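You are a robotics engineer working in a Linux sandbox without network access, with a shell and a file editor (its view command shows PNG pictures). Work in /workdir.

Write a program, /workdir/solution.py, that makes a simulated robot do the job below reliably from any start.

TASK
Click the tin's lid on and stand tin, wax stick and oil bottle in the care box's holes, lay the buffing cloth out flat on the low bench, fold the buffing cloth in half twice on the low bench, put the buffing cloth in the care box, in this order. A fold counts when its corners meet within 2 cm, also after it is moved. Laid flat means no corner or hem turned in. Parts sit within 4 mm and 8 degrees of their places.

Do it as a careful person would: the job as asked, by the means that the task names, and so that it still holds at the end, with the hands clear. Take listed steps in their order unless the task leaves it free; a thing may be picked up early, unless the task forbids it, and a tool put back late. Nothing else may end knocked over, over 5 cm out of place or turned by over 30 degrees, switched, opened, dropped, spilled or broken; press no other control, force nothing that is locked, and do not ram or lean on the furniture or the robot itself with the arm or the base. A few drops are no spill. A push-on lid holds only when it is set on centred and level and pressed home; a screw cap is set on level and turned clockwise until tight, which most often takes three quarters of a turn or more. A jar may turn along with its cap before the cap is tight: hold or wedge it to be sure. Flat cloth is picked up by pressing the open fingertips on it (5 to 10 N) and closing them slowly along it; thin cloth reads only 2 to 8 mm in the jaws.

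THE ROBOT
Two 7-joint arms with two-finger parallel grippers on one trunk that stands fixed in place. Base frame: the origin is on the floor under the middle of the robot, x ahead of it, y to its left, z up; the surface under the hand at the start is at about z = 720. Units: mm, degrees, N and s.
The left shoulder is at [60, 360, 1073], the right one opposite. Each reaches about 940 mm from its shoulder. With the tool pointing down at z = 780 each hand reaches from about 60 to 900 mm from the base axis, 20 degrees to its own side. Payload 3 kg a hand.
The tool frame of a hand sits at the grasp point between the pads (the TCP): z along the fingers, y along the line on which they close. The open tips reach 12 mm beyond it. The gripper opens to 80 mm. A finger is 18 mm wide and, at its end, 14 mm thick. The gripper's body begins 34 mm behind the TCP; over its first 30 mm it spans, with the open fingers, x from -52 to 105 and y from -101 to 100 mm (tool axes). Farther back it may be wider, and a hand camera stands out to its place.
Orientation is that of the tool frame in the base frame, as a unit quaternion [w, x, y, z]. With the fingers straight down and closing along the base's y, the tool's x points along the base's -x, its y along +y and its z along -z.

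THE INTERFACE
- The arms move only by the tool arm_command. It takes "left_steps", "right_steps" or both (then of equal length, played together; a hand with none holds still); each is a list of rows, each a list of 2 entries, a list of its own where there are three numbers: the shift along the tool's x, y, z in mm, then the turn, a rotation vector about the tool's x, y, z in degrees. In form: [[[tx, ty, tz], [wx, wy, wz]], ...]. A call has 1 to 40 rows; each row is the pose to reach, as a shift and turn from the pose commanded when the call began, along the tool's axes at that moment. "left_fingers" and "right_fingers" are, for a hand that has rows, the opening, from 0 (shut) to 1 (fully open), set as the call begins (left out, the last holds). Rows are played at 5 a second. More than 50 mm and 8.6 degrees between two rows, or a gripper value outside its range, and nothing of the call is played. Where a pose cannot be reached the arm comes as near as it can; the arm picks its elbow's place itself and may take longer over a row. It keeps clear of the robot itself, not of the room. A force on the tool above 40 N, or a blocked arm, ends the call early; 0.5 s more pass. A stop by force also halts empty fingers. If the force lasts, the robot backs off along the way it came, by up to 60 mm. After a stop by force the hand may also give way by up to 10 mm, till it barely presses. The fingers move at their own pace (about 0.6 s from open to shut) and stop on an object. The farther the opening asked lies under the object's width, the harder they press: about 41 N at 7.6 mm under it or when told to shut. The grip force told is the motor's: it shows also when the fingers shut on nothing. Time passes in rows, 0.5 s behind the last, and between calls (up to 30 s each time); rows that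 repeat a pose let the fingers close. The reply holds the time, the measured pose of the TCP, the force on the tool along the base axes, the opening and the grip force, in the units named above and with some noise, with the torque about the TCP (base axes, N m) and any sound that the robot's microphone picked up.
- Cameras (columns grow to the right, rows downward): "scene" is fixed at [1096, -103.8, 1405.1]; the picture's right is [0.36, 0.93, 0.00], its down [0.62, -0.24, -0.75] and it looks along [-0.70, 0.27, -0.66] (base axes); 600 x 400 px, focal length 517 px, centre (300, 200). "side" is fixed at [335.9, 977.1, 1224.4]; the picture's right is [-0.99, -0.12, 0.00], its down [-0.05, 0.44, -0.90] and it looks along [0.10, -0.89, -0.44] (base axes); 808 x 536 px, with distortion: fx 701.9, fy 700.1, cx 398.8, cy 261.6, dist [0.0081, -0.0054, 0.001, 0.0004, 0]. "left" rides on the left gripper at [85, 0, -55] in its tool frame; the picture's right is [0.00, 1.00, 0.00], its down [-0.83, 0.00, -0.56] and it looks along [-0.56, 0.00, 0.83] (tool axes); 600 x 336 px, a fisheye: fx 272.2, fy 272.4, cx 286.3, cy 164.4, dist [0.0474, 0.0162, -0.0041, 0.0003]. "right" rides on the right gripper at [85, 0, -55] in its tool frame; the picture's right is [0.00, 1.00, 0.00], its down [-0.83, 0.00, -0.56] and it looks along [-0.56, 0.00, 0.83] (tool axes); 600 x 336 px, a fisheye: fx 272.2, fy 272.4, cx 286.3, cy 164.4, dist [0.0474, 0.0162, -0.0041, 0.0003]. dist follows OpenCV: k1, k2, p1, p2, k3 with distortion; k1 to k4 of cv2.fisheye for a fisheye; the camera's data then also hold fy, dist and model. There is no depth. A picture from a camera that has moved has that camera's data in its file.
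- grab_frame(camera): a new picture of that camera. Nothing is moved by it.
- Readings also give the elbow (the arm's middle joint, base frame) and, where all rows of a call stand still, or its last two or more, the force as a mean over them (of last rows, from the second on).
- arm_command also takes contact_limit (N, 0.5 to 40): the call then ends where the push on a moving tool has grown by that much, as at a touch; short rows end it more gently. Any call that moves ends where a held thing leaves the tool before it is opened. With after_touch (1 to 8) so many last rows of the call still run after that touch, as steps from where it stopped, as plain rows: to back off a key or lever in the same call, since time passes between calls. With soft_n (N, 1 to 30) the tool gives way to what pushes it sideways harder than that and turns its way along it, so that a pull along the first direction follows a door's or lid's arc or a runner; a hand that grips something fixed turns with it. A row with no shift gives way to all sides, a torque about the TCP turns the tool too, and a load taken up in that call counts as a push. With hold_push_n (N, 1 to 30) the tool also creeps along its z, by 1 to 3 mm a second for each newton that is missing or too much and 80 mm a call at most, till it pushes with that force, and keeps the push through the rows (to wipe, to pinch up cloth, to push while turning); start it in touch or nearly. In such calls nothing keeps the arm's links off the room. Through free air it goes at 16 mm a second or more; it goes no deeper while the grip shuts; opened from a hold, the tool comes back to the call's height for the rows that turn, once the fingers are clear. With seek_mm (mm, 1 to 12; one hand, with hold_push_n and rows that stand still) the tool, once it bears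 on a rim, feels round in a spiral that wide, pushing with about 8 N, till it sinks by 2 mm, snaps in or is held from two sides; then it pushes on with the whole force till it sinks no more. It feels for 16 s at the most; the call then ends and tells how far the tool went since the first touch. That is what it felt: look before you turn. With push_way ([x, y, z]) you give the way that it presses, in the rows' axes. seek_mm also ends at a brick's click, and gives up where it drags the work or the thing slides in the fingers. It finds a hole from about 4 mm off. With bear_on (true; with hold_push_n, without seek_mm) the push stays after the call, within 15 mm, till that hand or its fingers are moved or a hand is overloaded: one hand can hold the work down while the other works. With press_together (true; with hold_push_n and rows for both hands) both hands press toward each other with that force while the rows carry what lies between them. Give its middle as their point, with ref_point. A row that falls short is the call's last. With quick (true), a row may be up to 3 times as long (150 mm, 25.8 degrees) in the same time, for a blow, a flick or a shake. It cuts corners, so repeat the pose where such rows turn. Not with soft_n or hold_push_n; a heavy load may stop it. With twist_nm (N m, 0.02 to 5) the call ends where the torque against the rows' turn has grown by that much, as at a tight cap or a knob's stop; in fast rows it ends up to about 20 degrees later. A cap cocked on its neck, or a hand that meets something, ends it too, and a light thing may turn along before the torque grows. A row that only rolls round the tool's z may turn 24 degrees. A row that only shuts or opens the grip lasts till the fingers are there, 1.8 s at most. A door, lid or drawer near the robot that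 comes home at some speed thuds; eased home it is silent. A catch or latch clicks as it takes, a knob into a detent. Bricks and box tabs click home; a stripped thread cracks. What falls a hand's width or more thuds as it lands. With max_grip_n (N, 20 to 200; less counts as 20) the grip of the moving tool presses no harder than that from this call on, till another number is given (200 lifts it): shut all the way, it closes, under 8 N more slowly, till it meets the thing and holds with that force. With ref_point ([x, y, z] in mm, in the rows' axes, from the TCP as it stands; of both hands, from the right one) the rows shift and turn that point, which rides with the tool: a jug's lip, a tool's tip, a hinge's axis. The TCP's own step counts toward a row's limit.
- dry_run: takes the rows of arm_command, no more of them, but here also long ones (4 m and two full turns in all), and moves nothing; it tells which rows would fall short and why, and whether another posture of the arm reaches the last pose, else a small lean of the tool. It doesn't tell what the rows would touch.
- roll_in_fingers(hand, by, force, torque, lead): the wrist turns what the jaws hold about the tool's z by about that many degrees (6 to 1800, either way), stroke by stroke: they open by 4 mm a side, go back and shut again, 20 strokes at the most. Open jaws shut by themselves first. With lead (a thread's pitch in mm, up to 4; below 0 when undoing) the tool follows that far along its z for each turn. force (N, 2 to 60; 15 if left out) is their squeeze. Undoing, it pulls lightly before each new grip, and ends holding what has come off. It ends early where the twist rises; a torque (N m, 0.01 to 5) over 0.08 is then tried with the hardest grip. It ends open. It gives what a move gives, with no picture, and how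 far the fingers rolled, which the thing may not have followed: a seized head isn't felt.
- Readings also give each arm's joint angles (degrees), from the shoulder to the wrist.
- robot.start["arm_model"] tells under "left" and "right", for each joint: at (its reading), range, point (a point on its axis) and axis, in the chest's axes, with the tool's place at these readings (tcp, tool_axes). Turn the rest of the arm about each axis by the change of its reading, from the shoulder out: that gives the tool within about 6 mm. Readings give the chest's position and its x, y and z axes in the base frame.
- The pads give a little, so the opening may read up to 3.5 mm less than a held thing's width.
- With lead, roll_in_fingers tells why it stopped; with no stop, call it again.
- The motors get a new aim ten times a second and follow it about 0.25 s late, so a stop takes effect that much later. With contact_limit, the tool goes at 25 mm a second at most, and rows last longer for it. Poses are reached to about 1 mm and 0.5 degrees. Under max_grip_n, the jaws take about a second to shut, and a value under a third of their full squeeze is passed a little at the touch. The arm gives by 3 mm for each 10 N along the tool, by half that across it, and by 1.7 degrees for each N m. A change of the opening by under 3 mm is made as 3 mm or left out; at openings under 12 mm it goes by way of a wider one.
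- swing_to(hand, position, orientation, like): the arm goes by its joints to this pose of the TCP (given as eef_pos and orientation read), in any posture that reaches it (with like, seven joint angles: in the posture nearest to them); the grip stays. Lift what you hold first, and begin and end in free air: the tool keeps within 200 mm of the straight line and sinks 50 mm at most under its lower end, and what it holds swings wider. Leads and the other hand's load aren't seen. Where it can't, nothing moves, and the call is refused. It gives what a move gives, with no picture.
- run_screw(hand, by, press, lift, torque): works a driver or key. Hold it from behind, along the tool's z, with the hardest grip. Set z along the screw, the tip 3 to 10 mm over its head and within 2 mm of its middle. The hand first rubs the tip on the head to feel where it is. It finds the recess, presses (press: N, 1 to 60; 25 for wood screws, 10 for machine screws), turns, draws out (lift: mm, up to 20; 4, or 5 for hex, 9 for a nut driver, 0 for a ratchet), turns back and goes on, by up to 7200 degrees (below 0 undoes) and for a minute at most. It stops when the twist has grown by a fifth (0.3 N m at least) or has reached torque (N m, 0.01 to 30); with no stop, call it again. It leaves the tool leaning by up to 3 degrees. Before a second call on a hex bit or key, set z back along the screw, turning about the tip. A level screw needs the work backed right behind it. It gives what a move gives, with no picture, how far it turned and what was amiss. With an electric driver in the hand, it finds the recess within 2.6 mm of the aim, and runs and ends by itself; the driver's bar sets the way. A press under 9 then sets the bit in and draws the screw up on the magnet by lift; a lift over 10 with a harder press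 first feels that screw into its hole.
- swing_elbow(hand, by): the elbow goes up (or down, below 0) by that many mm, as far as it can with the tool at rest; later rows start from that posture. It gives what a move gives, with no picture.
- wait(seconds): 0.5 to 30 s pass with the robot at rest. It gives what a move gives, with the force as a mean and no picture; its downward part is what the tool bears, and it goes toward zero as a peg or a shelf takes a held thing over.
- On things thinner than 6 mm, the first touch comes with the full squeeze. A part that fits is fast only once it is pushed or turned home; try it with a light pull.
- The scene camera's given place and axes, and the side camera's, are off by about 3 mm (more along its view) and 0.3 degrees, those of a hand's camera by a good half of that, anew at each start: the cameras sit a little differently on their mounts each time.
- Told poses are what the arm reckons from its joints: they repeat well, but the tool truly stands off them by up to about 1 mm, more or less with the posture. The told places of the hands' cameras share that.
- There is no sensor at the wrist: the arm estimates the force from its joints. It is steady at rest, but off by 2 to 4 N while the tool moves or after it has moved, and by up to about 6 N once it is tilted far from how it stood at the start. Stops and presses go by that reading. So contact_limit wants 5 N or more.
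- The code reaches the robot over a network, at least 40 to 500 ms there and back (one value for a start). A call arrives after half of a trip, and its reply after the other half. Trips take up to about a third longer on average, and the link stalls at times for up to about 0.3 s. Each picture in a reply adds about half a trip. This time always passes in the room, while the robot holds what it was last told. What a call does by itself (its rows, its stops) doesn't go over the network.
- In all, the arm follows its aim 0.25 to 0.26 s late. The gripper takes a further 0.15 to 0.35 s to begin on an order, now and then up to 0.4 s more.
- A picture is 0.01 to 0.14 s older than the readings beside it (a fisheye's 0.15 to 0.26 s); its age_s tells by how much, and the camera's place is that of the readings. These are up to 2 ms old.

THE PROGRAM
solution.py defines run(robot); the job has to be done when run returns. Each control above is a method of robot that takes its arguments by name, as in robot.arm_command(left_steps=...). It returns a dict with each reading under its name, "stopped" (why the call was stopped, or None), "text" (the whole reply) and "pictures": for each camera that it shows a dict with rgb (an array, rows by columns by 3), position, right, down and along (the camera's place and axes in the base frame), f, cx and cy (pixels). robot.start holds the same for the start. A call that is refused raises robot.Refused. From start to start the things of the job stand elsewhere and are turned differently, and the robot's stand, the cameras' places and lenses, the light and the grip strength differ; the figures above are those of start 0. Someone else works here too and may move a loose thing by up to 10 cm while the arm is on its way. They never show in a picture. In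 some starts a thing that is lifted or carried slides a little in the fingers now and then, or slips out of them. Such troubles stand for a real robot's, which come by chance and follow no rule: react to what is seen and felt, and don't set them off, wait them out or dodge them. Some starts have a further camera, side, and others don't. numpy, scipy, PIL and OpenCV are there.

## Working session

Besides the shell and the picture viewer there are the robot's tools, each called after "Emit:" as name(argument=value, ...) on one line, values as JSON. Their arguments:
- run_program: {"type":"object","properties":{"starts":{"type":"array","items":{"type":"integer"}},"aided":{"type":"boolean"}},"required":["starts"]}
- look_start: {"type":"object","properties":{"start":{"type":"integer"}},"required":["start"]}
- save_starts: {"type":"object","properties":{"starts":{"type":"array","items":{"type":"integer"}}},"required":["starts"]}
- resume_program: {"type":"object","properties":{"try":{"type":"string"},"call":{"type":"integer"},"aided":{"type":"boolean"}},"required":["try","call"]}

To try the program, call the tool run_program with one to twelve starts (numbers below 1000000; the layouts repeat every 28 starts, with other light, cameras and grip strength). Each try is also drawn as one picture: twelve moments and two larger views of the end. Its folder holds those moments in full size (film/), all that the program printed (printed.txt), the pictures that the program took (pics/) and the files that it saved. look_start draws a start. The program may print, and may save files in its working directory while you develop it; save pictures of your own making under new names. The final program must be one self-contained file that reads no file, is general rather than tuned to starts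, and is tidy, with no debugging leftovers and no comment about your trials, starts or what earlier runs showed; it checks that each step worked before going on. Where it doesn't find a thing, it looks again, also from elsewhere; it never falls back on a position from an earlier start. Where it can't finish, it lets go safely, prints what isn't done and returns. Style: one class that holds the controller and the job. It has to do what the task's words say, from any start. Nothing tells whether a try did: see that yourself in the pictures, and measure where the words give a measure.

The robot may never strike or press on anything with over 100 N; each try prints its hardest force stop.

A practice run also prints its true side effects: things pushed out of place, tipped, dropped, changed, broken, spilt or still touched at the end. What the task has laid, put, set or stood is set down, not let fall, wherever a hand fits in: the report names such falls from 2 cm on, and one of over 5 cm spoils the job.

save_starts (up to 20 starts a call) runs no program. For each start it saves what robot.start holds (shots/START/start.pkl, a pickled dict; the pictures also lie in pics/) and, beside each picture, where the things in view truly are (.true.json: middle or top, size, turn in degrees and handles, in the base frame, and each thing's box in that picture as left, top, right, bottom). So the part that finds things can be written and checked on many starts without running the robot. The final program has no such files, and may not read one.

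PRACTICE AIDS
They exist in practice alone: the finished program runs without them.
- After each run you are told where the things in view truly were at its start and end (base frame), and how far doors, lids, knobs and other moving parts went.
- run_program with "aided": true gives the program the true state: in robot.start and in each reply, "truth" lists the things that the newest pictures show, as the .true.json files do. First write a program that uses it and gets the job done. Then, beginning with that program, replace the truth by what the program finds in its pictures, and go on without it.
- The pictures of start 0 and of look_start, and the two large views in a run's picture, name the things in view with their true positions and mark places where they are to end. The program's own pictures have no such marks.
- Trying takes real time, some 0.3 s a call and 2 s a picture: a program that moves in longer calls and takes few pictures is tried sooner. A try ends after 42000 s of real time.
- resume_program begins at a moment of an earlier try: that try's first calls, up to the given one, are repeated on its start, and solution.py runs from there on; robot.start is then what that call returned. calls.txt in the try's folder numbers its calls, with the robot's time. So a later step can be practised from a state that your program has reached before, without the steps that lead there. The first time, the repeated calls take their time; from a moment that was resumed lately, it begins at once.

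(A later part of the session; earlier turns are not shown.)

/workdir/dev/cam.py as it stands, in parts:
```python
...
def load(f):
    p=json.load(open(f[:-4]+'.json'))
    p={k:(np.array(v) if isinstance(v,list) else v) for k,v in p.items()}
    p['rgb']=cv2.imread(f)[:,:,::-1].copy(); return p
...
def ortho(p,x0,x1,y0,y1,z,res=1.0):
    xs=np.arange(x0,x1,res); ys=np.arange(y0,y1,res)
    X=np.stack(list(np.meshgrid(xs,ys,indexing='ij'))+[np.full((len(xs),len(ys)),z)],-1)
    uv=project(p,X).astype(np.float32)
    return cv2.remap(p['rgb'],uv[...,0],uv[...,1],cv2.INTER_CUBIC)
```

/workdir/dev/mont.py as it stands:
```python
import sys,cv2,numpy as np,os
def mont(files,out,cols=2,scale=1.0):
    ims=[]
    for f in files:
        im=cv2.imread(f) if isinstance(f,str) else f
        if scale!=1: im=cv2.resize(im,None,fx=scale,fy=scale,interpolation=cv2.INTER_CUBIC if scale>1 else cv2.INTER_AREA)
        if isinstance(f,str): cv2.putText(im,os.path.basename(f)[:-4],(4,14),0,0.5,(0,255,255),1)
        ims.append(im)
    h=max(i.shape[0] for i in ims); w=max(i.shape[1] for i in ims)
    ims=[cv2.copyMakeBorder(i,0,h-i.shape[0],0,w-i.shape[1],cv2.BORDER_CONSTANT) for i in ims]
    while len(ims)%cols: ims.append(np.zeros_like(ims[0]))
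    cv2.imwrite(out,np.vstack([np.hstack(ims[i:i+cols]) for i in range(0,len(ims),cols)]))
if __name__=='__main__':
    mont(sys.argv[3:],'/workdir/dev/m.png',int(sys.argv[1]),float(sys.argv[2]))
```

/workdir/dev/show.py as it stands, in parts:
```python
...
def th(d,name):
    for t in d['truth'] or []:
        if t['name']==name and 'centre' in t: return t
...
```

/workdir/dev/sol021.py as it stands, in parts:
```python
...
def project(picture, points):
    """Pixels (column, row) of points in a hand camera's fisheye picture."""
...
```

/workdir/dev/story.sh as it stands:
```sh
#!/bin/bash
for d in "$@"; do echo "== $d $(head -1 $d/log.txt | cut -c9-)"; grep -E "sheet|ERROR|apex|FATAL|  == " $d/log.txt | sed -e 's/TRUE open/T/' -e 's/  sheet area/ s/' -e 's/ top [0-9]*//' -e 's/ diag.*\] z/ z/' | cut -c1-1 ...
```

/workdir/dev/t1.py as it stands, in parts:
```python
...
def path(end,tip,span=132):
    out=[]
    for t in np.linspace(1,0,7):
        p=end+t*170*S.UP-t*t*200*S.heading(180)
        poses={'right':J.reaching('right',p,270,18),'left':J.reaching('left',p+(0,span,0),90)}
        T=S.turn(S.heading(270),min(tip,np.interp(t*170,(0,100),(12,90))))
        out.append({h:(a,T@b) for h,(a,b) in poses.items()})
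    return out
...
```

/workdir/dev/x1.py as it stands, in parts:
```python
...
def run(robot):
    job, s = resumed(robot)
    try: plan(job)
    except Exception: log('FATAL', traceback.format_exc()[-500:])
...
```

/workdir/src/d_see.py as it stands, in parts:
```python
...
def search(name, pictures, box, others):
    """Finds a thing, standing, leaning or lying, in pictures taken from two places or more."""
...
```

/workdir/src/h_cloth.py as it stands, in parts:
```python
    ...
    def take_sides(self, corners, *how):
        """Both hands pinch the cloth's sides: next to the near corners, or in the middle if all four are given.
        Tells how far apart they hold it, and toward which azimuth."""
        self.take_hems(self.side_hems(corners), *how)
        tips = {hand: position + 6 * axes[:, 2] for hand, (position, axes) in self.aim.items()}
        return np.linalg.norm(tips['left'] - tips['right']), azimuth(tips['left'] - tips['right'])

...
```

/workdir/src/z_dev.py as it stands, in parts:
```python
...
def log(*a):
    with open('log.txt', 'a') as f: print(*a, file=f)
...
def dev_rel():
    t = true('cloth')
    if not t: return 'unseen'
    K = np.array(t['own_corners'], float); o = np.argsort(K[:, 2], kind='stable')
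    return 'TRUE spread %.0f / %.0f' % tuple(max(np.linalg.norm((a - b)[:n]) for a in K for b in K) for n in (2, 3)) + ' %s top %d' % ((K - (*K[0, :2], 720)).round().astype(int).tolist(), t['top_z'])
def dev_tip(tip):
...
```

View /workdir/dev/m.png

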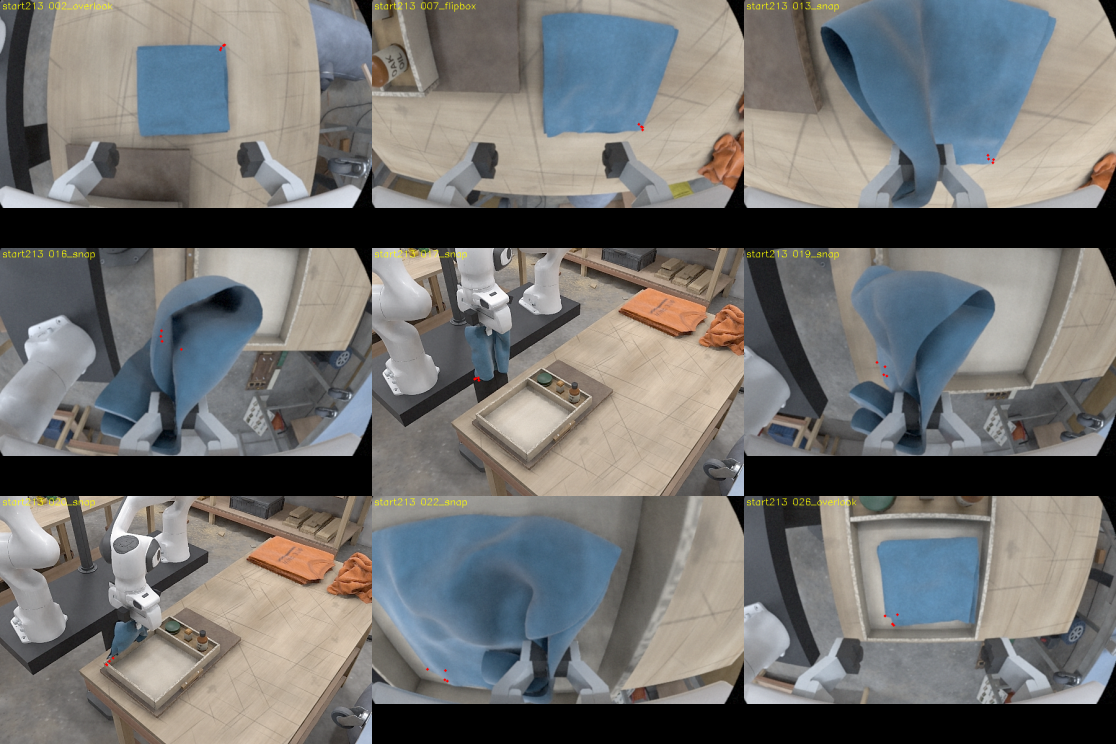

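```bash
cd /workdir && grep -hE "  == (spine|folded 175|to box|grip|hanging|boxed|laid)" runs/022_*/log.txt | sed -e 's/TRUE spread//' -e 's/  == //' | cut -c1-130 | head -60; grep -n "def take_spine" -A32 src_bak_022/h_cloth.py | cut -c1-170
```

```text
folded 175.0 [165. 163. 152. 179.] stray 19  56 / 60 [[0, 0, 2], [-6, -4, 2], [7, -43, 24], [-18, 7, 1]] top 752
spine after none w3 28 drift 0 leave sweep flat
folded 175.0 [153. 147. 206. 196.] stray 26  118 / 118 [[0, 0, 1], [14, -84, 1], [25, -115, 1], [3, -59, 2]] top 754
folded 175.0 [172. 168. 184. 176.] stray 14  47 / 49 [[0, 0, 3], [16, -44, 19], [0, -6, 1], [2, -4, 9]] top 741
folded 175.0 [172. 201. 144. 158.] stray 27  57 / 61 [[0, 0, 4], [21, -19, 20], [-23, 18, 1], [0, -1, 8]] top 754
folded 175.0 [177. 182. 164. 166.] stray 23  45 / 46 [[0, 0, 10], [-18, 8, 19], [-35, 29, 1], [-17, -1, 8]] top 743
folded 175.0 [176. 199. 160. 175.] stray 19  41 / 41 [[0, 0, 1], [33, -24, 4], [6, -18, 5], [12, -16, 9]] top 744
folded 175.0 [177. 174. 174. 173.] stray 17  54 / 54 [[0, 0, 1], [18, -12, 1], [-25, 21, 1], [4, 0, 8]] top 748
folded 175.0 [172. 150. 211. 197.] stray 41  141 / 141 [[0, 0, 1], [-19, 98, 6], [-32, 137, 2], [-49, 14, 1]] top 759
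folded 175.0 [175. 183. 164. 177.] stray 10  47 / 47 [[0, 0, 1], [46, -7, 1], [43, -14, 7], [28, -2, 8]] top 751
spine after sweep w3 40 drift 1 leave none none
folded 175.0 [177. 184. 167. 174.] stray 10  36 / 36 [[0, 0, 1], [36, -2, 2], [26, -13, 18], [12, -1, 19]] top 744
spine after none w3 36 drift 0 leave flat flat
folded 175.0 [174. 190. 169. 188.] stray 17  27 / 32 [[0, 0, 1], [4, -9, 1], [-8, -26, 17], [-18, -12, 11]] top 737
folded 175.0 [181. 167. 178. 176.] stray 12  59 / 59 [[0, 0, 1], [42, -42, 2], [26, -19, 1], [27, -14, 7]] top 757
folded 175.0 [179. 169. 173. 175.] stray 20  44 / 44 [[0, 0, 1], [19, -24, 3], [-18, -1, 1], [-3, 10, 1]] top 753
folded 175.0 [169. 177. 175. 174.] stray 23  66 / 66 [[0, 0, 1], [52, -41, 3], [29, -16, 1], [30, -12, 7]] top 739
folded 175.0 [168. 171. 154. 177.] stray 19  44 / 44 [[0, 0, 1], [6, -34, 1], [-1, 8, 1], [-8, 8, 5]] top 765
folded 175.0 [179. 187. 174. 160.] stray 33  59 / 60 [[0, 0, 3], [-8, 13, 7], [-36, 43, 1], [7, 2, 5]] top 744
folded 175.0 [177. 177. 190. 165.] stray 7  36 / 36 [[0, 0, 4], [-2, 19, 9], [-21, 29, 1], [2, 4, 8]] top 742
spine after sweep w3 30 drift 1 leave flat flat
folded 175.0 [176. 175. 208. 162.] stray 21  45 / 45 [[0, 0, 5], [-6, 35, 12], [-15, 42, 2], [-4, 1, 7]] top 737
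folded 175.0 [168. 149. 215. 177.] stray 40  142 / 142 [[0, 0, 2], [37, -57, 1], [40, -136, 1], [-20, -122, 1]] top 750
449:    def take_spine(self, corners):
450-        drift = DEV.drift * unit(corners[2] - corners[1])
451-        return self.take_sides(corners[:2], DEV.w3 / 2 - 4, DEV.w3, 4, drift if DEV.drift else None)
452-
453-    def put_in_box(self, corners):
454-        """Takes the folded cloth by its last crease, and lets it down flat into the box."""
455-        self.find_box()
456-        self.unwind('left')
457-        self.move({'left': self.reaching('left', at(corners[1], 950), 90), 'right': (at((430, self.bench[1] - 20), 1020), tool(260))})
458-        span, along = self.take_spine(corners)
459-        end, yaw = self.in_box(-69, -42 - span / 2, FLOOR + 25), azimuth(self.box.axes[:, 0])
460-        first = [self.line(at(self.aim['right'][0] + (x, 0, 0), z), span, along) for x, z in ((40, 830), (60, 1025))]
461-        first.append(self.line(at(end + STEEP[0, 1] * heading(yaw), 1025), span, yaw + 90))
462-        self.lay(end, yaw + 180, STEEP, span, yaw + 90, first)
463-        self.leave(yaw + 180, DEV.leave3, FLOOR)
464-        self.move(self.lifted(SHOULDER, 70))
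465-        self.move({'left': (at((500, self.bench[1] + 450), 1050), tool(110))})
466-        self.unwind('right')
467-        self.see_quartered(self.in_box(0, -39, FLOOR + 4), 'right')
468-
469-    def pack_cloth(self):
470-        """Lays the cloth flat, folds it twice and puts it in; begins anew if one of these did not come out right."""
471-        trailed = False
472-        while True:
473-            try:
474-                corners = self.flatten(trailed)
475-                log('  == flat'); DEV.vary()  #D
476-                return self.put_in_box(DEV.practise(self.fold_again(self.fold_once(corners))))
477-            except RuntimeError as error:
478-                log('ERROR', error)  #D
479-                DEV.enough()  #D
480-                trailed = self.drop_cloth()
481-                if self.reading['clock'] > PATIENCE:
```

```bash
cd /workdir && cat > dev/f1stat.py <<'EOF'
import glob,re,pickle,sys,numpy as np
for d in sorted(sum((glob.glob(f'runs/{r}_*') for r in sys.argv[1:]),[])):
    last=None; var=''
    for line in open(d+'/log.txt'):
        m=re.match(r'\s+#(\d+) picture',line)
        if m: last=int(m.group(1))
        if '== variant' in line: var=re.findall(r"'(?:path1|leave1)': '(\w+)'",line)
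        if '== folded 350' in line:
            f=glob.glob(f'{d}/p{last:03d}_*.pkl')[0]
            t=[t for t in pickle.load(open(f,'rb'))['truth'] if t['name']=='buffing cloth' and 'centre' in t][0]
            K=np.array(t['own_corners'],float); K=K[np.argsort(K[:,0])]
            out=[]
            for P in (K[:2],K[2:]):
                P=P[np.argsort(P[:,2],kind='stable')]; out.append(f'bottom {P[0,:2].astype(int).tolist()} top-bottom {(P[1]-P[0]).astype(int).tolist()}')
            print(d[5:],var,' | '.join(out),'top',t['top_z'],re.search(r'\[.*?\] stray \d+',line).group(0))
EOF
python dev/f1stat.py 021 022
```

```text
021_start168 [] bottom [345, 389] top-bottom [-1, 12, 2] | bottom [696, 388] top-bottom [6, 10, 4] top 736.0 [173. 354. 171. 360.] stray 4
021_start168 [] bottom [341, 393] top-bottom [6, 3, 2] | bottom [696, 388] top-bottom [5, 8, 1] top 737.0 [167. 354. 170. 361.] stray 6
021_start171 [] bottom [345, 439] top-bottom [0, 7, 1] | bottom [695, 437] top-bottom [6, 9, 6] top 734.0 [173. 354. 171. 359.] stray 4
021_start171 [] bottom [345, 441] top-bottom [2, 6, 5] | bottom [696, 438] top-bottom [7, 12, 1] top 735.0 [172. 352. 172. 359.] stray 3
021_start172 [] bottom [347, 389] top-bottom [-2, 7, 3] | bottom [695, 382] top-bottom [7, 13, 2] top 736.0 [172. 355. 171. 363.] stray 4
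021_start177 [] bottom [346, 491] top-bottom [1, 5, 1] | bottom [695, 484] top-bottom [9, 6, 1] top 734.0 [172. 351. 171. 357.] stray 4
021_start185 [] bottom [346, 290] top-bottom [-1, 5, 2] | bottom [694, 288] top-bottom [8, 9, 3] top 735.0 [170. 354. 171. 363.] stray 5
021_start188 [] bottom [350, 445] top-bottom [-2, 6, 1] | bottom [701, 440] top-bottom [2, 8, 2] top 736.0 [172. 352. 172. 360.] stray 3
021_start188 [] bottom [350, 440] top-bottom [-3, 3, 2] | bottom [702, 439] top-bottom [1, 2, 2] top 734.0 [170. 351. 171. 359.] stray 5
021_start191 [] bottom [346, 391] top-bottom [1, 6, 1] | bottom [696, 390] top-bottom [4, 7, 5] top 733.0 [175. 352. 173. 361.] stray 4
021_start191 [] bottom [345, 391] top-bottom [3, 7, 1] | bottom [695, 390] top-bottom [5, 6, 1] top 735.0 [172. 348. 171. 361.] stray 5
022_start198 ['steep', 'flat'] bottom [343, 436] top-bottom [4, 21, 0] | bottom [695, 433] top-bottom [5, 12, 0] top 736.0 [150. 363. 150. 361.] stray 4
022_start200 ['taut', 'sweep'] bottom [347, 391] top-bottom [3, 7, 4] | bottom [699, 390] top-bottom [1, 1, 9] top 733.0 [172. 348. 168. 359.] stray 4
022_start200 ['taut', 'flat'] bottom [348, 392] top-bottom [0, 4, 2] | bottom [697, 390] top-bottom [-2, 5, 3] top 729.0 [172. 344. 172. 357.] stray 5
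022_start202 ['steep', 'flat'] bottom [364, 329] top-bottom [-17, 16, 9] | bottom [699, 340] top-bottom [-3, 4, 12] top 733.0 [172. 354. 174. 361.] stray 4
022_start204 ['steep', 'flat'] bottom [347, 445] top-bottom [0, 4, 1] | bottom [695, 443] top-bottom [8, 7, 2] top 734.0 [175. 354. 175. 359.] stray 5
022_start204 ['steep', 'flat'] bottom [345, 445] top-bottom [2, 5, 2] | bottom [699, 443] top-bottom [3, 6, 5] top 731.0 [178. 354. 176. 359.] stray 3
022_start205 ['taut', 'sweep'] bottom [349, 489] top-bottom [-1, 7, 3] | bottom [701, 483] top-bottom [-1, 8, 3] top 735.0 [173. 350. 169. 363.] stray 4
022_start207 ['steep', 'flat'] bottom [341, 347] top-bottom [2, 3, 1] | bottom [697, 348] top-bottom [2, 4, 2] top 732.0 [173. 357. 174. 362.] stray 6
022_start209 ['taut', 'flat'] bottom [347, 339] top-bottom [-1, 9, 1] | bottom [697, 336] top-bottom [3, 10, 4] top 735.0 [174. 353. 175. 360.] stray 3
022_start209 ['steep', 'flat'] bottom [346, 346] top-bottom [0, 6, 1] | bottom [697, 343] top-bottom [4, 9, 0] top 734.0 [174. 349. 173. 362.] stray 4
022_start209 ['steep', 'sweep'] bottom [346, 346] top-bottom [-1, 6, 2] | bottom [695, 345] top-bottom [5, 7, 1] top 735.0 [174. 350. 170. 363.] stray 5
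022_start213 ['taut', 'sweep'] bottom [347, 286] top-bottom [-1, 9, 2] | bottom [694, 287] top-bottom [6, 9, 2] top 736.0 [173. 349. 169. 360.] stray 5
022_start213 ['taut', 'flat'] bottom [346, 288] top-bottom [0, 6, 4] | bottom [693, 285] top-bottom [8, 12, 0] top 734.0 [174. 350. 172. 357.] stray 4
022_start213 ['taut', 'flat'] bottom [351, 289] top-bottom [-1, 6, 2] | bottom [697, 288] top-bottom [2, 9, 2] top 733.0 [173. 346. 173. 358.] stray 5
022_start216 ['steep', 'flat'] bottom [349, 445] top-bottom [-6, 5, 13] | bottom [698, 445] top-bottom [-4, 5, 1] top 734.0 [174. 351. 171. 352.] stray 5
```

```bash
cd /workdir
cat dev/story.sh; for s in 196 218 222; do echo "--- $s"; grep -E "sheet area|ERROR|apex|handle|smooth|== flat" runs/022_start$s/log.txt | sed -e 's/TRUE //' -e 's/sheet area/A/' -e 's/diag.*//' | cut -c1-125 | head -44; done
```

```text
#!/bin/bash
for d in "$@"; do echo "== $d $(head -1 $d/log.txt | cut -c9-)"; grep -E "sheet|ERROR|apex|FATAL|  == " $d/log.txt | sed -e 's/TRUE open/T/' -e 's/  sheet area/ s/' -e 's/ top [0-9]*//' -e 's/ diag.*\] z/ z/' | cut -c1-140; done
--- 196
ERROR stopped in row 4 (left hand): the held thing left the tool; the commanded pose is now the measured one
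ERROR no hand can get at the stick
ERROR no hand can get at the stick
  A 0.22 [214.  54. 246. 129.] stray 52 [] open 0.22 top 788 sides [123, 105, 175, 110] 
    handle [481. 316.] taken [482. 314.]
    apex [503. 401. 722.] from held 211 length 232
ERROR no neighbouring corner came out
  A 0.27 [  4. 336. 139. 332.] stray 47 [] open 0.27 top 765 sides [316, 98, 106, 309] 
    handle [599. 299.] taken [593. 342.]
    apex [509. 413. 722.] from held 225 length 298
ERROR the cloth is no longer in its place
ERROR an arm fell short
  A 0.32 [ 29. 345. 182. 339.] stray 17 [] open 0.31 top 772 sides [321, 294, 102, 80] 
    handle [514. 274.] taken [507. 229.]
    apex [565. 385. 722.] from held 241 length 232
  A 0.58 [236. 275. 299. 276.] stray 42 ['out'] open 0.57 top 769 sides [232, 266, 294, 252] 
  A 0.83 [338. 274. 360. 291.] stray 11 ['out'] open 0.81 top 747 sides [336, 244, 336, 248] 
  A 0.88 [356. 297. 342. 308.] stray 12 ['in'] open 0.85 top 738 sides [342, 262, 341, 297] 
    smooth pull 61 out 4
  A 0.94 [355. 318. 344. 321.] stray 11 ['smooth'] open 0.92 top 733 sides [343, 281, 344, 310] 
    smooth pull 39 out 1
  A 0.93 [353. 310. 353. 324.] stray 11 ['smooth'] open 0.92 top 733 sides [344, 282, 343, 311] 
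  A 0.66 [351. 217. 353. 215.] stray 21 ['out'] open 0.65 top 752 sides [336, 160, 336, 161] 
  A 0.91 [355. 315. 351. 304.] stray 12 ['in'] open 0.90 top 743 sides [350, 306, 342, 295] 
    smooth pull 54 out 2
  A 0.96 [351. 336. 352. 329.] stray 13 ['smooth'] open 0.94 top 738 sides [353, 324, 347, 322] 
    smooth pull 16 out 2
  A 0.96 [353. 336. 353. 329.] stray 12 ['smooth'] open 0.93 top 737 sides [354, 324, 346, 323] 
  A 0.77 [349. 262. 358. 256.] stray 9 ['out'] open 0.75 top 750 sides [350, 232, 344, 228] 
    handle [413. 437.] taken [425. 439.]
    apex [651. 379. 722.] from held 307 length 402
  A 0.75 [345. 248. 358. 246.] stray 18 ['out'] open 0.74 top 747 sides [335, 261, 342, 246] 
  A 0.84 [352. 281. 353. 285.] stray 10 ['out'] open 0.83 top 742 sides [340, 232, 336, 249] 
  A 0.77 [350. 260. 356. 254.] stray 11 ['out'] open 0.75 top 745 sides [339, 240, 342, 233] 
    handle [405. 455.] taken [416. 455.]
    apex [505. 379. 722.] from held 195 length 372
ERROR no neighbouring corner came out
ERROR an arm fell short
  A 0.28 [ 70. 358. 123. 305.] stray 48 [] open 0.28 top 775 sides [268, 80, 44, 322] 
    handle [516. 276.] taken [514. 286.]
    apex [453. 297. 722.] from held 99 length 175
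ERROR no neighbouring corner came out
ERROR an arm fell short
  A 0.19 [ 86. 148. 146. 168.] stray 27 [] open 0.17 top 785 sides [163, 88, 19, 93] 
--- 218
  A 0.30 [301.  29. 312. 126.] stray 91 [] open 0.29 top 778 sides [154, 172, 209, 175] 
    handle [527. 240.] taken [549. 226.]
    apex [697. 342. 722.] from held 323 length 328
  A 0.83 [344. 286. 350. 279.] stray 10 ['out'] open 0.81 top 741 sides [283, 351, 287, 342] 
  A 0.85 [350. 280. 363. 296.] stray 10 ['out'] open 0.83 top 746 sides [259, 351, 246, 338] 
  A 0.97 [350. 319. 352. 333.] stray 14 ['in'] open 0.95 top 740 sides [336, 354, 322, 338] 
    smooth pull 39 out 4
  A 1.02 [353. 338. 352. 352.] stray 13 ['smooth'] open 1.00 top 726 sides [356, 356, 340, 339] 
    smooth pull 20 out 2
  A 1.02 [353. 337. 356. 351.] stray 16 ['smooth'] open 1.00 top 726 sides [355, 356, 340, 339] 
  A 0.88 [340. 294. 361. 291.] stray 14 ['out'] open 0.85 top 744 sides [254, 344, 250, 342] 
    handle [432. 260.] taken [446. 263.]
ERROR stopped in row 1 (left hand): the force on the tool passed its limit at 40 N (the readings are from after the stop); th
  A 0.37 [106. 378.  64. 309.] stray 74 [] open 0.37 top 760 sides [190, 139, 272, 58] 
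    handle [639. 290.] taken [640. 318.]
ERROR stopped in row 2 (left hand): the held thing left the tool; the commanded pose is now the measured one
  A 0.37 [119. 375.  68. 290.] stray 68 [] open 0.37 top 760 sides [194, 130, 265, 60] 
    handle [556. 261.] taken [560. 307.]
    apex [635. 258. 722.] from held 222 length 304
  A 0.66 [236. 286. 309. 328.] stray 22 ['out'] open 0.65 top 767 sides [309, 326, 157, 276] 
  A 0.71 [291. 291. 282. 281.] stray 21 ['out'] open 0.70 top 747 sides [254, 262, 191, 253] 
  A 0.61 [252. 281. 307. 225.] stray 15 ['out'] open 0.59 top 758 sides [248, 198, 206, 236] 
    handle [485. 238.] taken [489. 234.]
    apex [655. 220. 722.] from held 219 length 301
ERROR no neighbouring corner came out
ERROR an arm fell short
  A 0.36 [ 51. 359. 155. 357.] stray 46 [] open 0.36 top 759 sides [264, 127, 103, 319] 
    handle [533. 179.] taken [530. 216.]
    apex [619. 310. 722.] from held 244 length 306
  A 0.88 [345. 309. 300. 323.] stray 31 ['out'] open 0.85 top 749 sides [280, 279, 278, 344] 
  A 0.94 [352. 293. 336. 328.] stray 21 ['in'] open 0.92 top 740 sides [327, 336, 307, 340] 
    smooth pull 65 out 10
  A 0.99 [357. 319. 338. 344.] stray 23 ['smooth'] open 0.97 top 739 sides [342, 337, 335, 338] 
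    smooth pull 39 out 12
  A 0.99 [358. 321. 337. 344.] stray 23 ['smooth'] open 0.97 top 739 sides [343, 337, 336, 340] 
  A 0.83 [341. 261. 356. 290.] stray 17 ['out'] open 0.81 top 754 sides [248, 343, 237, 325] 
  A 0.97 [347. 322. 339. 337.] stray 15 ['in'] open 0.96 top 737 sides [340, 349, 322, 337] 
    smooth pull 36 out 6
  A 1.02 [352. 342. 340. 351.] stray 13 ['smooth'] open 1.00 top 731 sides [353, 355, 342, 338] 
    smooth pull 16 out 3
  A 1.02 [353. 342. 339. 350.] stray 14 ['smooth'] open 1.00 top 731 sides [352, 355, 343, 339] 
  A 0.90 [339. 296. 362. 321.] stray 15 ['out'] open 0.87 top 743 sides [298, 349, 262, 339] 
  A 0.84 [348. 265. 358. 293.] stray 14 ['out'] open 0.82 top 751 sides [253, 351, 228, 323] 
  A 0.93 [348. 325. 349. 317.] stray 15 ['in'] open 0.92 top 747 sides [321, 332, 333, 341] 
--- 222
ERROR the bottle is not in the fingers
ERROR the bottle is not in the fingers
ERROR the bottle is not in the fingers
  A 0.16 [228.  59. 233.  71.] stray 82 [] open 0.17 top 800 sides [116, 123, 185, 125] 
    handle [521. 299.] taken [527. 290.]
    apex [543. 424. 722.] from held 276 length 288
ERROR the cloth cannot be pinched
ERROR an arm fell short
  A 0.33 [ 16. 358. 152. 360.] stray 46 [] open 0.33 top 775 sides [298, 235, 119, 29] 
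    handle [541. 233.] taken [529. 270.]
    apex [599. 370. 722.] from held 262 length 238
  A 0.93 [344. 339. 337. 287.] stray 22 ['out'] open 0.93 top 753 sides [331, 283, 342, 341] 
  A 0.81 [343. 281. 358. 254.] stray 19 ['out'] open 0.80 top 749 sides [318, 232, 340, 245] 
  A 0.83 [345. 285. 349. 271.] stray 19 ['out'] open 0.83 top 744 sides [332, 233, 336, 247] 
    handle [446. 387.] taken [454. 390.]
    apex [688. 324. 722.] from held 304 length 410
  A 0.79 [343. 277. 328. 284.] stray 21 ['out'] open 0.79 top 753 sides [333, 274, 336, 269] 
  A 0.84 [344. 285. 358. 290.] stray 9 ['out'] open 0.84 top 739 sides [334, 264, 347, 252] 
  A 0.91 [351. 307. 348. 309.] stray 15 ['in'] open 0.89 top 737 sides [338, 314, 336, 317] 
    smooth pull 51 out 6
  A 0.99 [351. 330. 347. 334.] stray 13 ['smooth'] open 0.98 top 732 sides [338, 335, 340, 338] 
    smooth pull 28 out 4
  A 0.99 [349. 331. 346. 335.] stray 12 ['smooth'] open 0.98 top 732 sides [339, 335, 340, 338] 
  A 0.84 [346. 286. 354. 275.] stray 14 ['out'] open 0.84 top 745 sides [337, 242, 338, 259] 
    handle [451. 396.] taken [461. 393.]
    apex [491. 236. 722.] from held 91 length 366
ERROR no neighbouring corner came out
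ERROR an arm fell short
  A 0.26 [ 33. 321. 101. 321.] stray 54 [] open 0.27 top 770 sides [87, 258, 299, 78] 
    handle [530. 224.] taken [532. 203.]
    apex [603. 292. 722.] from held 214 length 379
  A 0.77 [343. 286. 312. 256.] stray 18 ['out'] open 0.76 top 773 sides [300, 209, 344, 293] 
  A 0.91 [354. 312. 335. 303.] stray 18 ['in'] open 0.89 top 741 sides [330, 291, 339, 319] 
    smooth pull 55 out 5
  A 0.95 [348. 330. 340. 325.] stray 14 ['smooth'] open 0.95 top 741 sides [329, 309, 339, 337] 
    smooth pull 33 out 5
  A 0.95 [346. 331. 341. 323.] stray 14 ['smooth'] open 0.95 top 736 sides [337, 310, 339, 335] 
  A 0.77 [340. 263. 363. 247.] stray 15 ['out'] open 0.77 top 759 sides [330, 218, 327, 248] 
  A 0.72 [339. 262. 341. 224.] stray 13 ['out'] open 0.72 top 755 sides [330, 188, 333, 224] 
    handle [473. 291.] taken [479. 292.]
    apex [583. 304. 722.] from held 205 length 362
ERROR no neighbouring corner came out
  A 0.32 [  5. 377. 114. 341.] stray 54 [] open 0.32 top 760 sides [290, 50, 86, 305] 
    handle [567. 260.] taken [559. 273.]
```

```bash
cd /workdir && cat dev/seq.py dev/ov.py | head -60; grep -n "def \|^import" dev/show.py
```

```text
# seq.py DIR [from] [to] : top views of the last overlook before each 'sheet' line
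import sys,re,glob; sys.path.insert(0,'/workdir/dev')
from show import *
def sheets(d):
    out=[]; last=None
    for l in open(d+'/log.txt'):
        m=re.match(r'  #(\d+) picture \w+ (\w+)',l)
        if m: last='%s/p%03d_%s.pkl'%(d,int(m.group(1)),m.group(2))
        if 'sheet area' in l: out.append((last,re.search(r"\[('\w+')?\]",l).group(0)))
        if 'apex' in l: out.append((last,'apex'))
    return out
if __name__=='__main__':
    ims=[]
    for a in sys.argv[3:]:
        d,lo,hi=a.split(':')
        for f,n in sheets(glob.glob('runs/'+d.replace('.','_start'))[0])[int(lo):int(hi)]:
            o=top(f,float(sys.argv[2]),half=250); cv2.putText(o,n,(3,30),0,0.5,(0,255,255),1); ims.append(o)
    mont(ims,'/workdir/dev/m.png',int(sys.argv[1]),1)
# outline overlay for 'sheet' pictures
import sys,glob; sys.path.insert(0,'/workdir/dev'); sys.path.insert(0,'/workdir')
from seq import *
import solution as S
S.log=lambda *a:None
ims=[]
for a in sys.argv[3:]:
    d,k=a.split(':'); f,n=sheets(glob.glob('runs/'+d.replace('.','_start'))[0])[int(k)]
    D=pickle.load(open(f,'rb')); t=th(D,'buffing cloth'); c=np.array(t['centre']); res=float(sys.argv[2]); half=210
    pic=S.prepare(D['pic'],D['white'],None,80,None) if 0 else None
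    L=D['last']; w,x,y,z=L['left_orientation']
    pic=S.prepare(D['pic'],D['white'],(np.array(L['left_eef_pos']),S.Rotation.from_quat([x,y,z,w]).as_matrix()),L['left_opening'],None)
    ol=S.cloth_outline([pic],c,420,1,722); q,st=S.quad(ol)
    o=top(f,res,half=half); P=lambda k:(int((k[1]-c[1]+half)/res),int((k[0]-c[0]+half)/res))
    for p in ol[::4]: cv2.circle(o,P(p),0,(0,255,0),-1)
    for p in q: cv2.circle(o,P(p),5,(255,255,255),1)
    ims.append(o)
mont(ims,'/workdir/dev/m.png',int(sys.argv[1]),1)
1:import sys,pickle,glob,os; sys.path.insert(0,'/workdir/dev')
2:import numpy as np,cv2
5:def th(d,name):
8:def top(f,res=1.6,z=722,half=290):
15:def raw(f):
```

```bash
cd /workdir && python dev/seq.py 7 2.0 022.196:5:20 022.218:2:8 && cp dev/m.png dev/m1.png && python dev/seq.py 7 2.0 022.218:17:26 022.222:4:16
```

```text
(no output)
```

View /workdir/dev/m1.png

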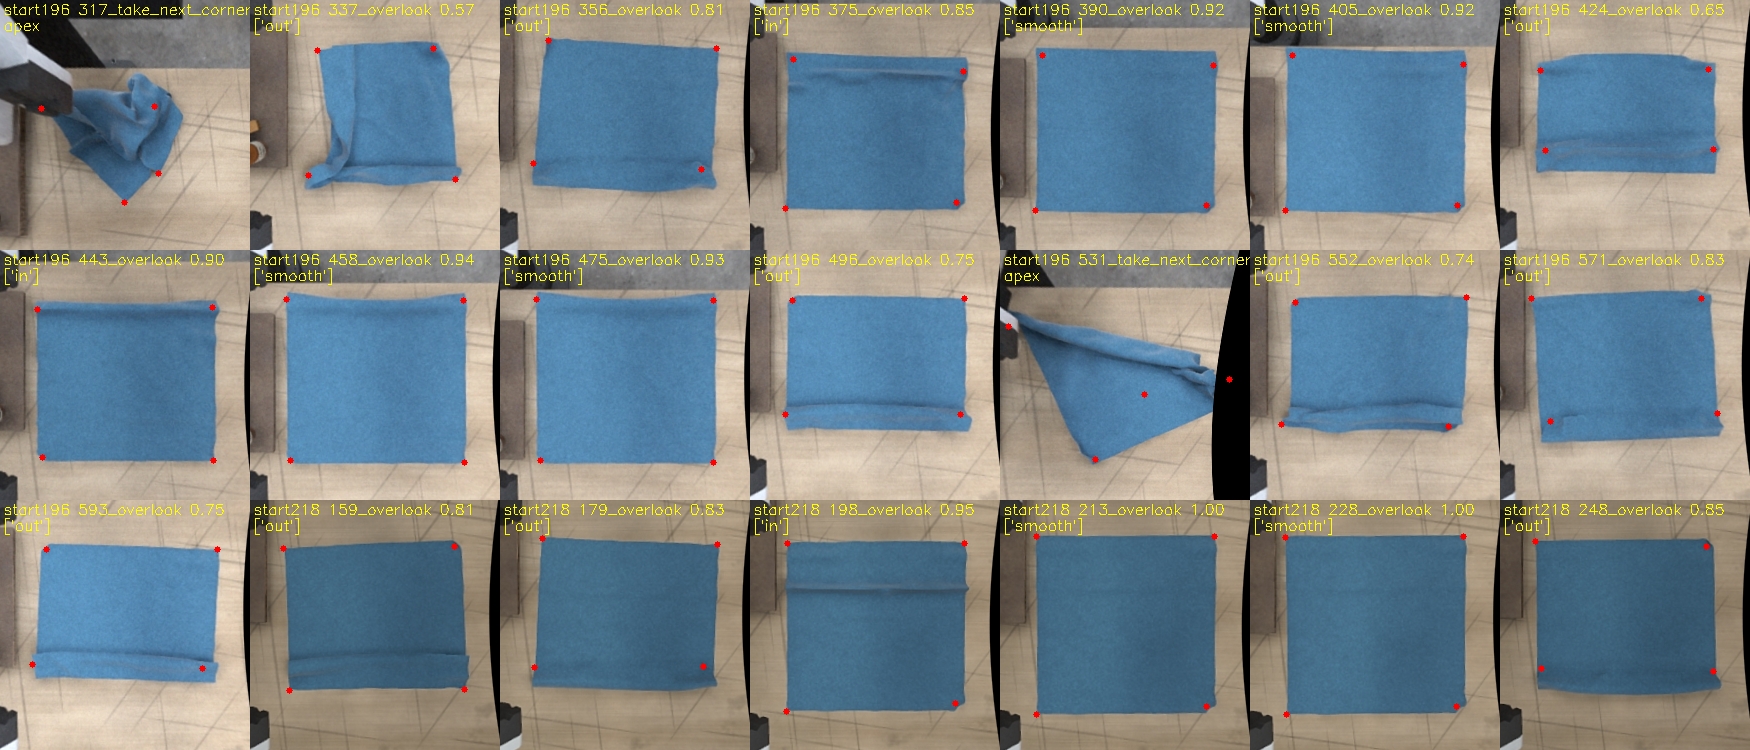

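View /workdir/dev/m.png

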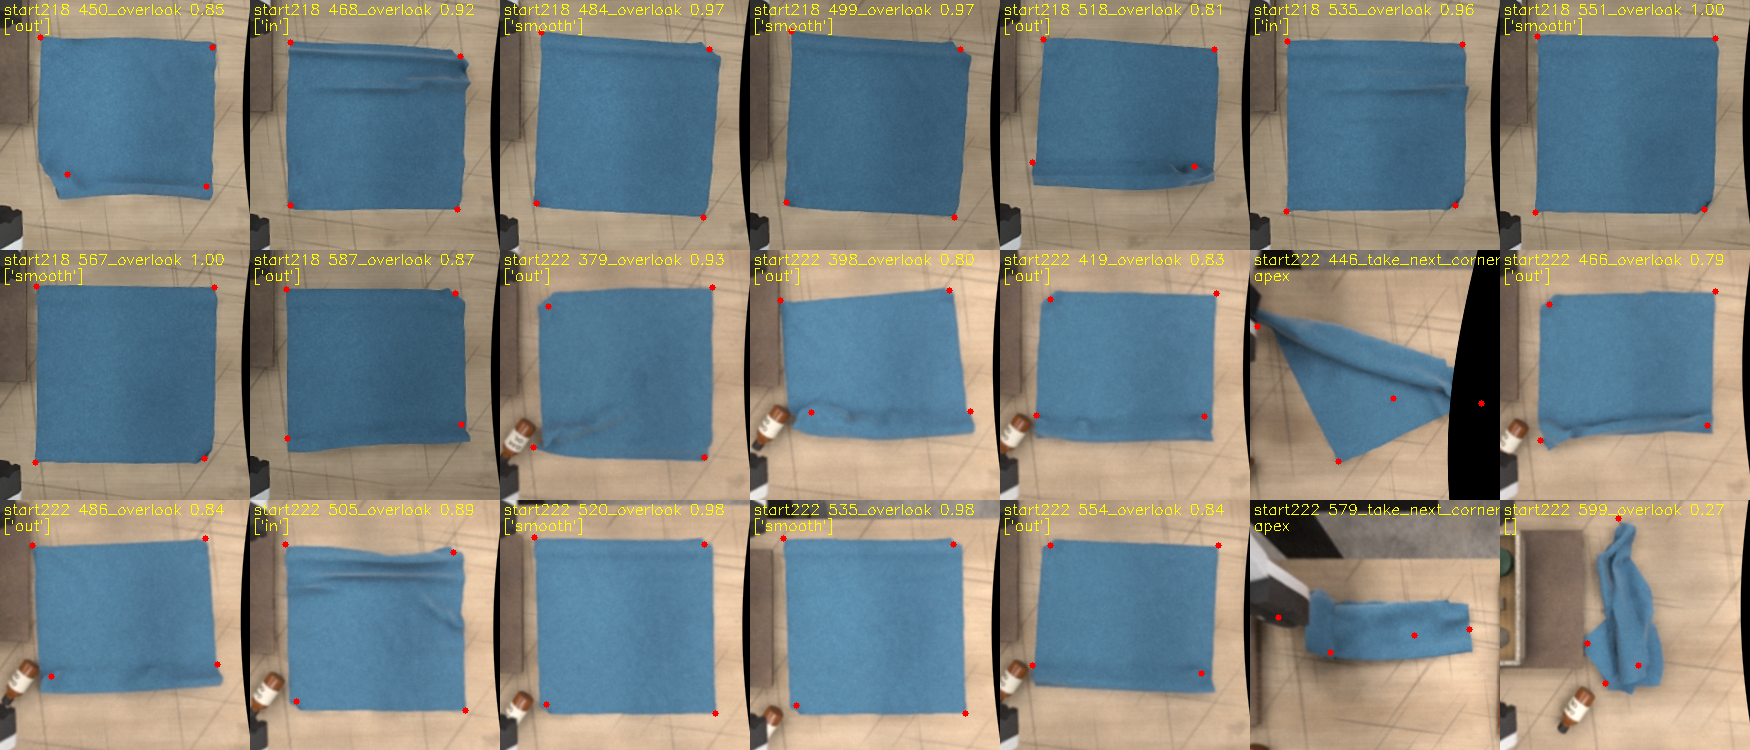

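```bash
cd /workdir && cat dev/show.py | head -30; for s in 218 222 196; do echo $s; ls runs/022_start$s/ | grep -E "look_at_hems" | sed -e 's/_look_at_hems.pkl//' | tr '\n' ' '; echo; done
```

```text
import sys,pickle,glob,os; sys.path.insert(0,'/workdir/dev')
import numpy as np,cv2
from base1 import ortho,project
from mont import mont
def th(d,name):
    for t in d['truth'] or []:
        if t['name']==name and 'centre' in t: return t
def top(f,res=1.6,z=722,half=290):
    d=pickle.load(open(f,'rb')); t=th(d,'buffing cloth'); c=np.array(t['centre'])
    x0,y0=c[0]-half,c[1]-half
    o=ortho(d['pic'],x0,x0+2*half,y0,y0+2*half,z,res)[:,:,::-1].copy()
    for k in t['own_corners']: cv2.circle(o,(int((k[1]-y0)/res),int((k[0]-x0)/res)),3,(0,0,255),-1)
    cv2.putText(o,f.split('/')[-2][4:]+' '+os.path.basename(f)[1:-4]+' %.2f'%t['lies_open'],(3,14),0,0.5,(0,255,255),1)
    return o
def raw(f):
    d=pickle.load(open(f,'rb')); t=th(d,'buffing cloth'); o=d['pic']['rgb'][:,:,::-1].copy()
    if t:
      for k in project(d['pic'],np.array(t['own_corners'])): cv2.circle(o,tuple(int(v) for v in np.clip(k,-999,999)),2,(0,0,255),-1)
    cv2.putText(o,f.split('/')[-2][4:]+' '+os.path.basename(f)[1:-4],(3,14),0,0.5,(0,255,255),1)
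    return o
if __name__=='__main__':
    mode,cols,sc=sys.argv[1],int(sys.argv[2]),float(sys.argv[3])
    mont([top(f,sc) if mode=='top' else raw(f) for f in sys.argv[4:]],'/workdir/dev/m.png',cols,1 if mode=='top' else sc)
218
p142 p161 p162 p181 p182 p200 p201 p215 p216 p230 p231 p307 p327 p328 p346 p347 p432 p452 p453 p471 p472 p486 p487 p501 p502 p520 p521 p538 p539 p554 p555 p569 p570 p589 p590 p608 p609 p625 p626 p640 p641 p678 p697 p698 p716 p717 p760 p780 p781 p799 p800 
222
p296 p304 p312 p362 p381 p382 p401 p402 p448 p468 p469 p488 p489 p507 p508 p522 p523 p537 p538 p633 p652 p653 p669 p670 p684 p685 p700 p701 p719 p720 p800 
196
p275 p319 p339 p340 p358 p359 p377 p378 p392 p393 p407 p408 p426 p427 p445 p446 p460 p461 p478 p479 p533 p554 p555 p573 p574 p742 
```

```bash
cd /workdir && cat > dev/cz.py <<'EOF'
# cz.py COLS run.start:n,n,... : close top views of the cloth corner nearest to the camera
import sys,glob; sys.path.insert(0,'/workdir/dev')
from show import *
ims=[]
for a in sys.argv[2:]:
    d,ns=a.split(':'); d=glob.glob('runs/'+d.replace('.','_start'))[0]
    for n in ns.split(','):
        f=glob.glob(f'{d}/p{int(n):03d}_*.pkl')[0]; D=pickle.load(open(f,'rb')); t=th(D,'buffing cloth'); K=np.array(t['own_corners'],float)
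        i=np.argmin(np.linalg.norm(K-D['pic']['position'],axis=1)); c=K[i]; h=45; res=0.4
        o=ortho(D['pic'],c[0]-h,c[0]+h,c[1]-h,c[1]+h,722,res)[:,:,::-1].copy()
        g=o.astype(float); o=np.clip((g-g.mean((0,1)))*1.5+g.mean((0,1))+20,0,255).astype('uint8')
        p=project(D['pic'],K[i:i+1]); cv2.circle(o,(int(h/res),int(h/res)),2,(0,0,255),-1)
        cv2.putText(o,f'{d[-3:]} {n} K{i} z{c[2]-720:.0f}',(3,14),0,0.5,(0,255,255),1); ims.append(o)
mont(ims,'/workdir/dev/m.png',int(sys.argv[1]),1)
EOF
python dev/cz.py 8 022.218:142,161,162,181,182,200,201,231,432,452,453,471,472,487,502,520,521,539,570 022.222:362,381,382,401,402,448,468,469,488,489,508,523,538
```

```text
(no output)
```

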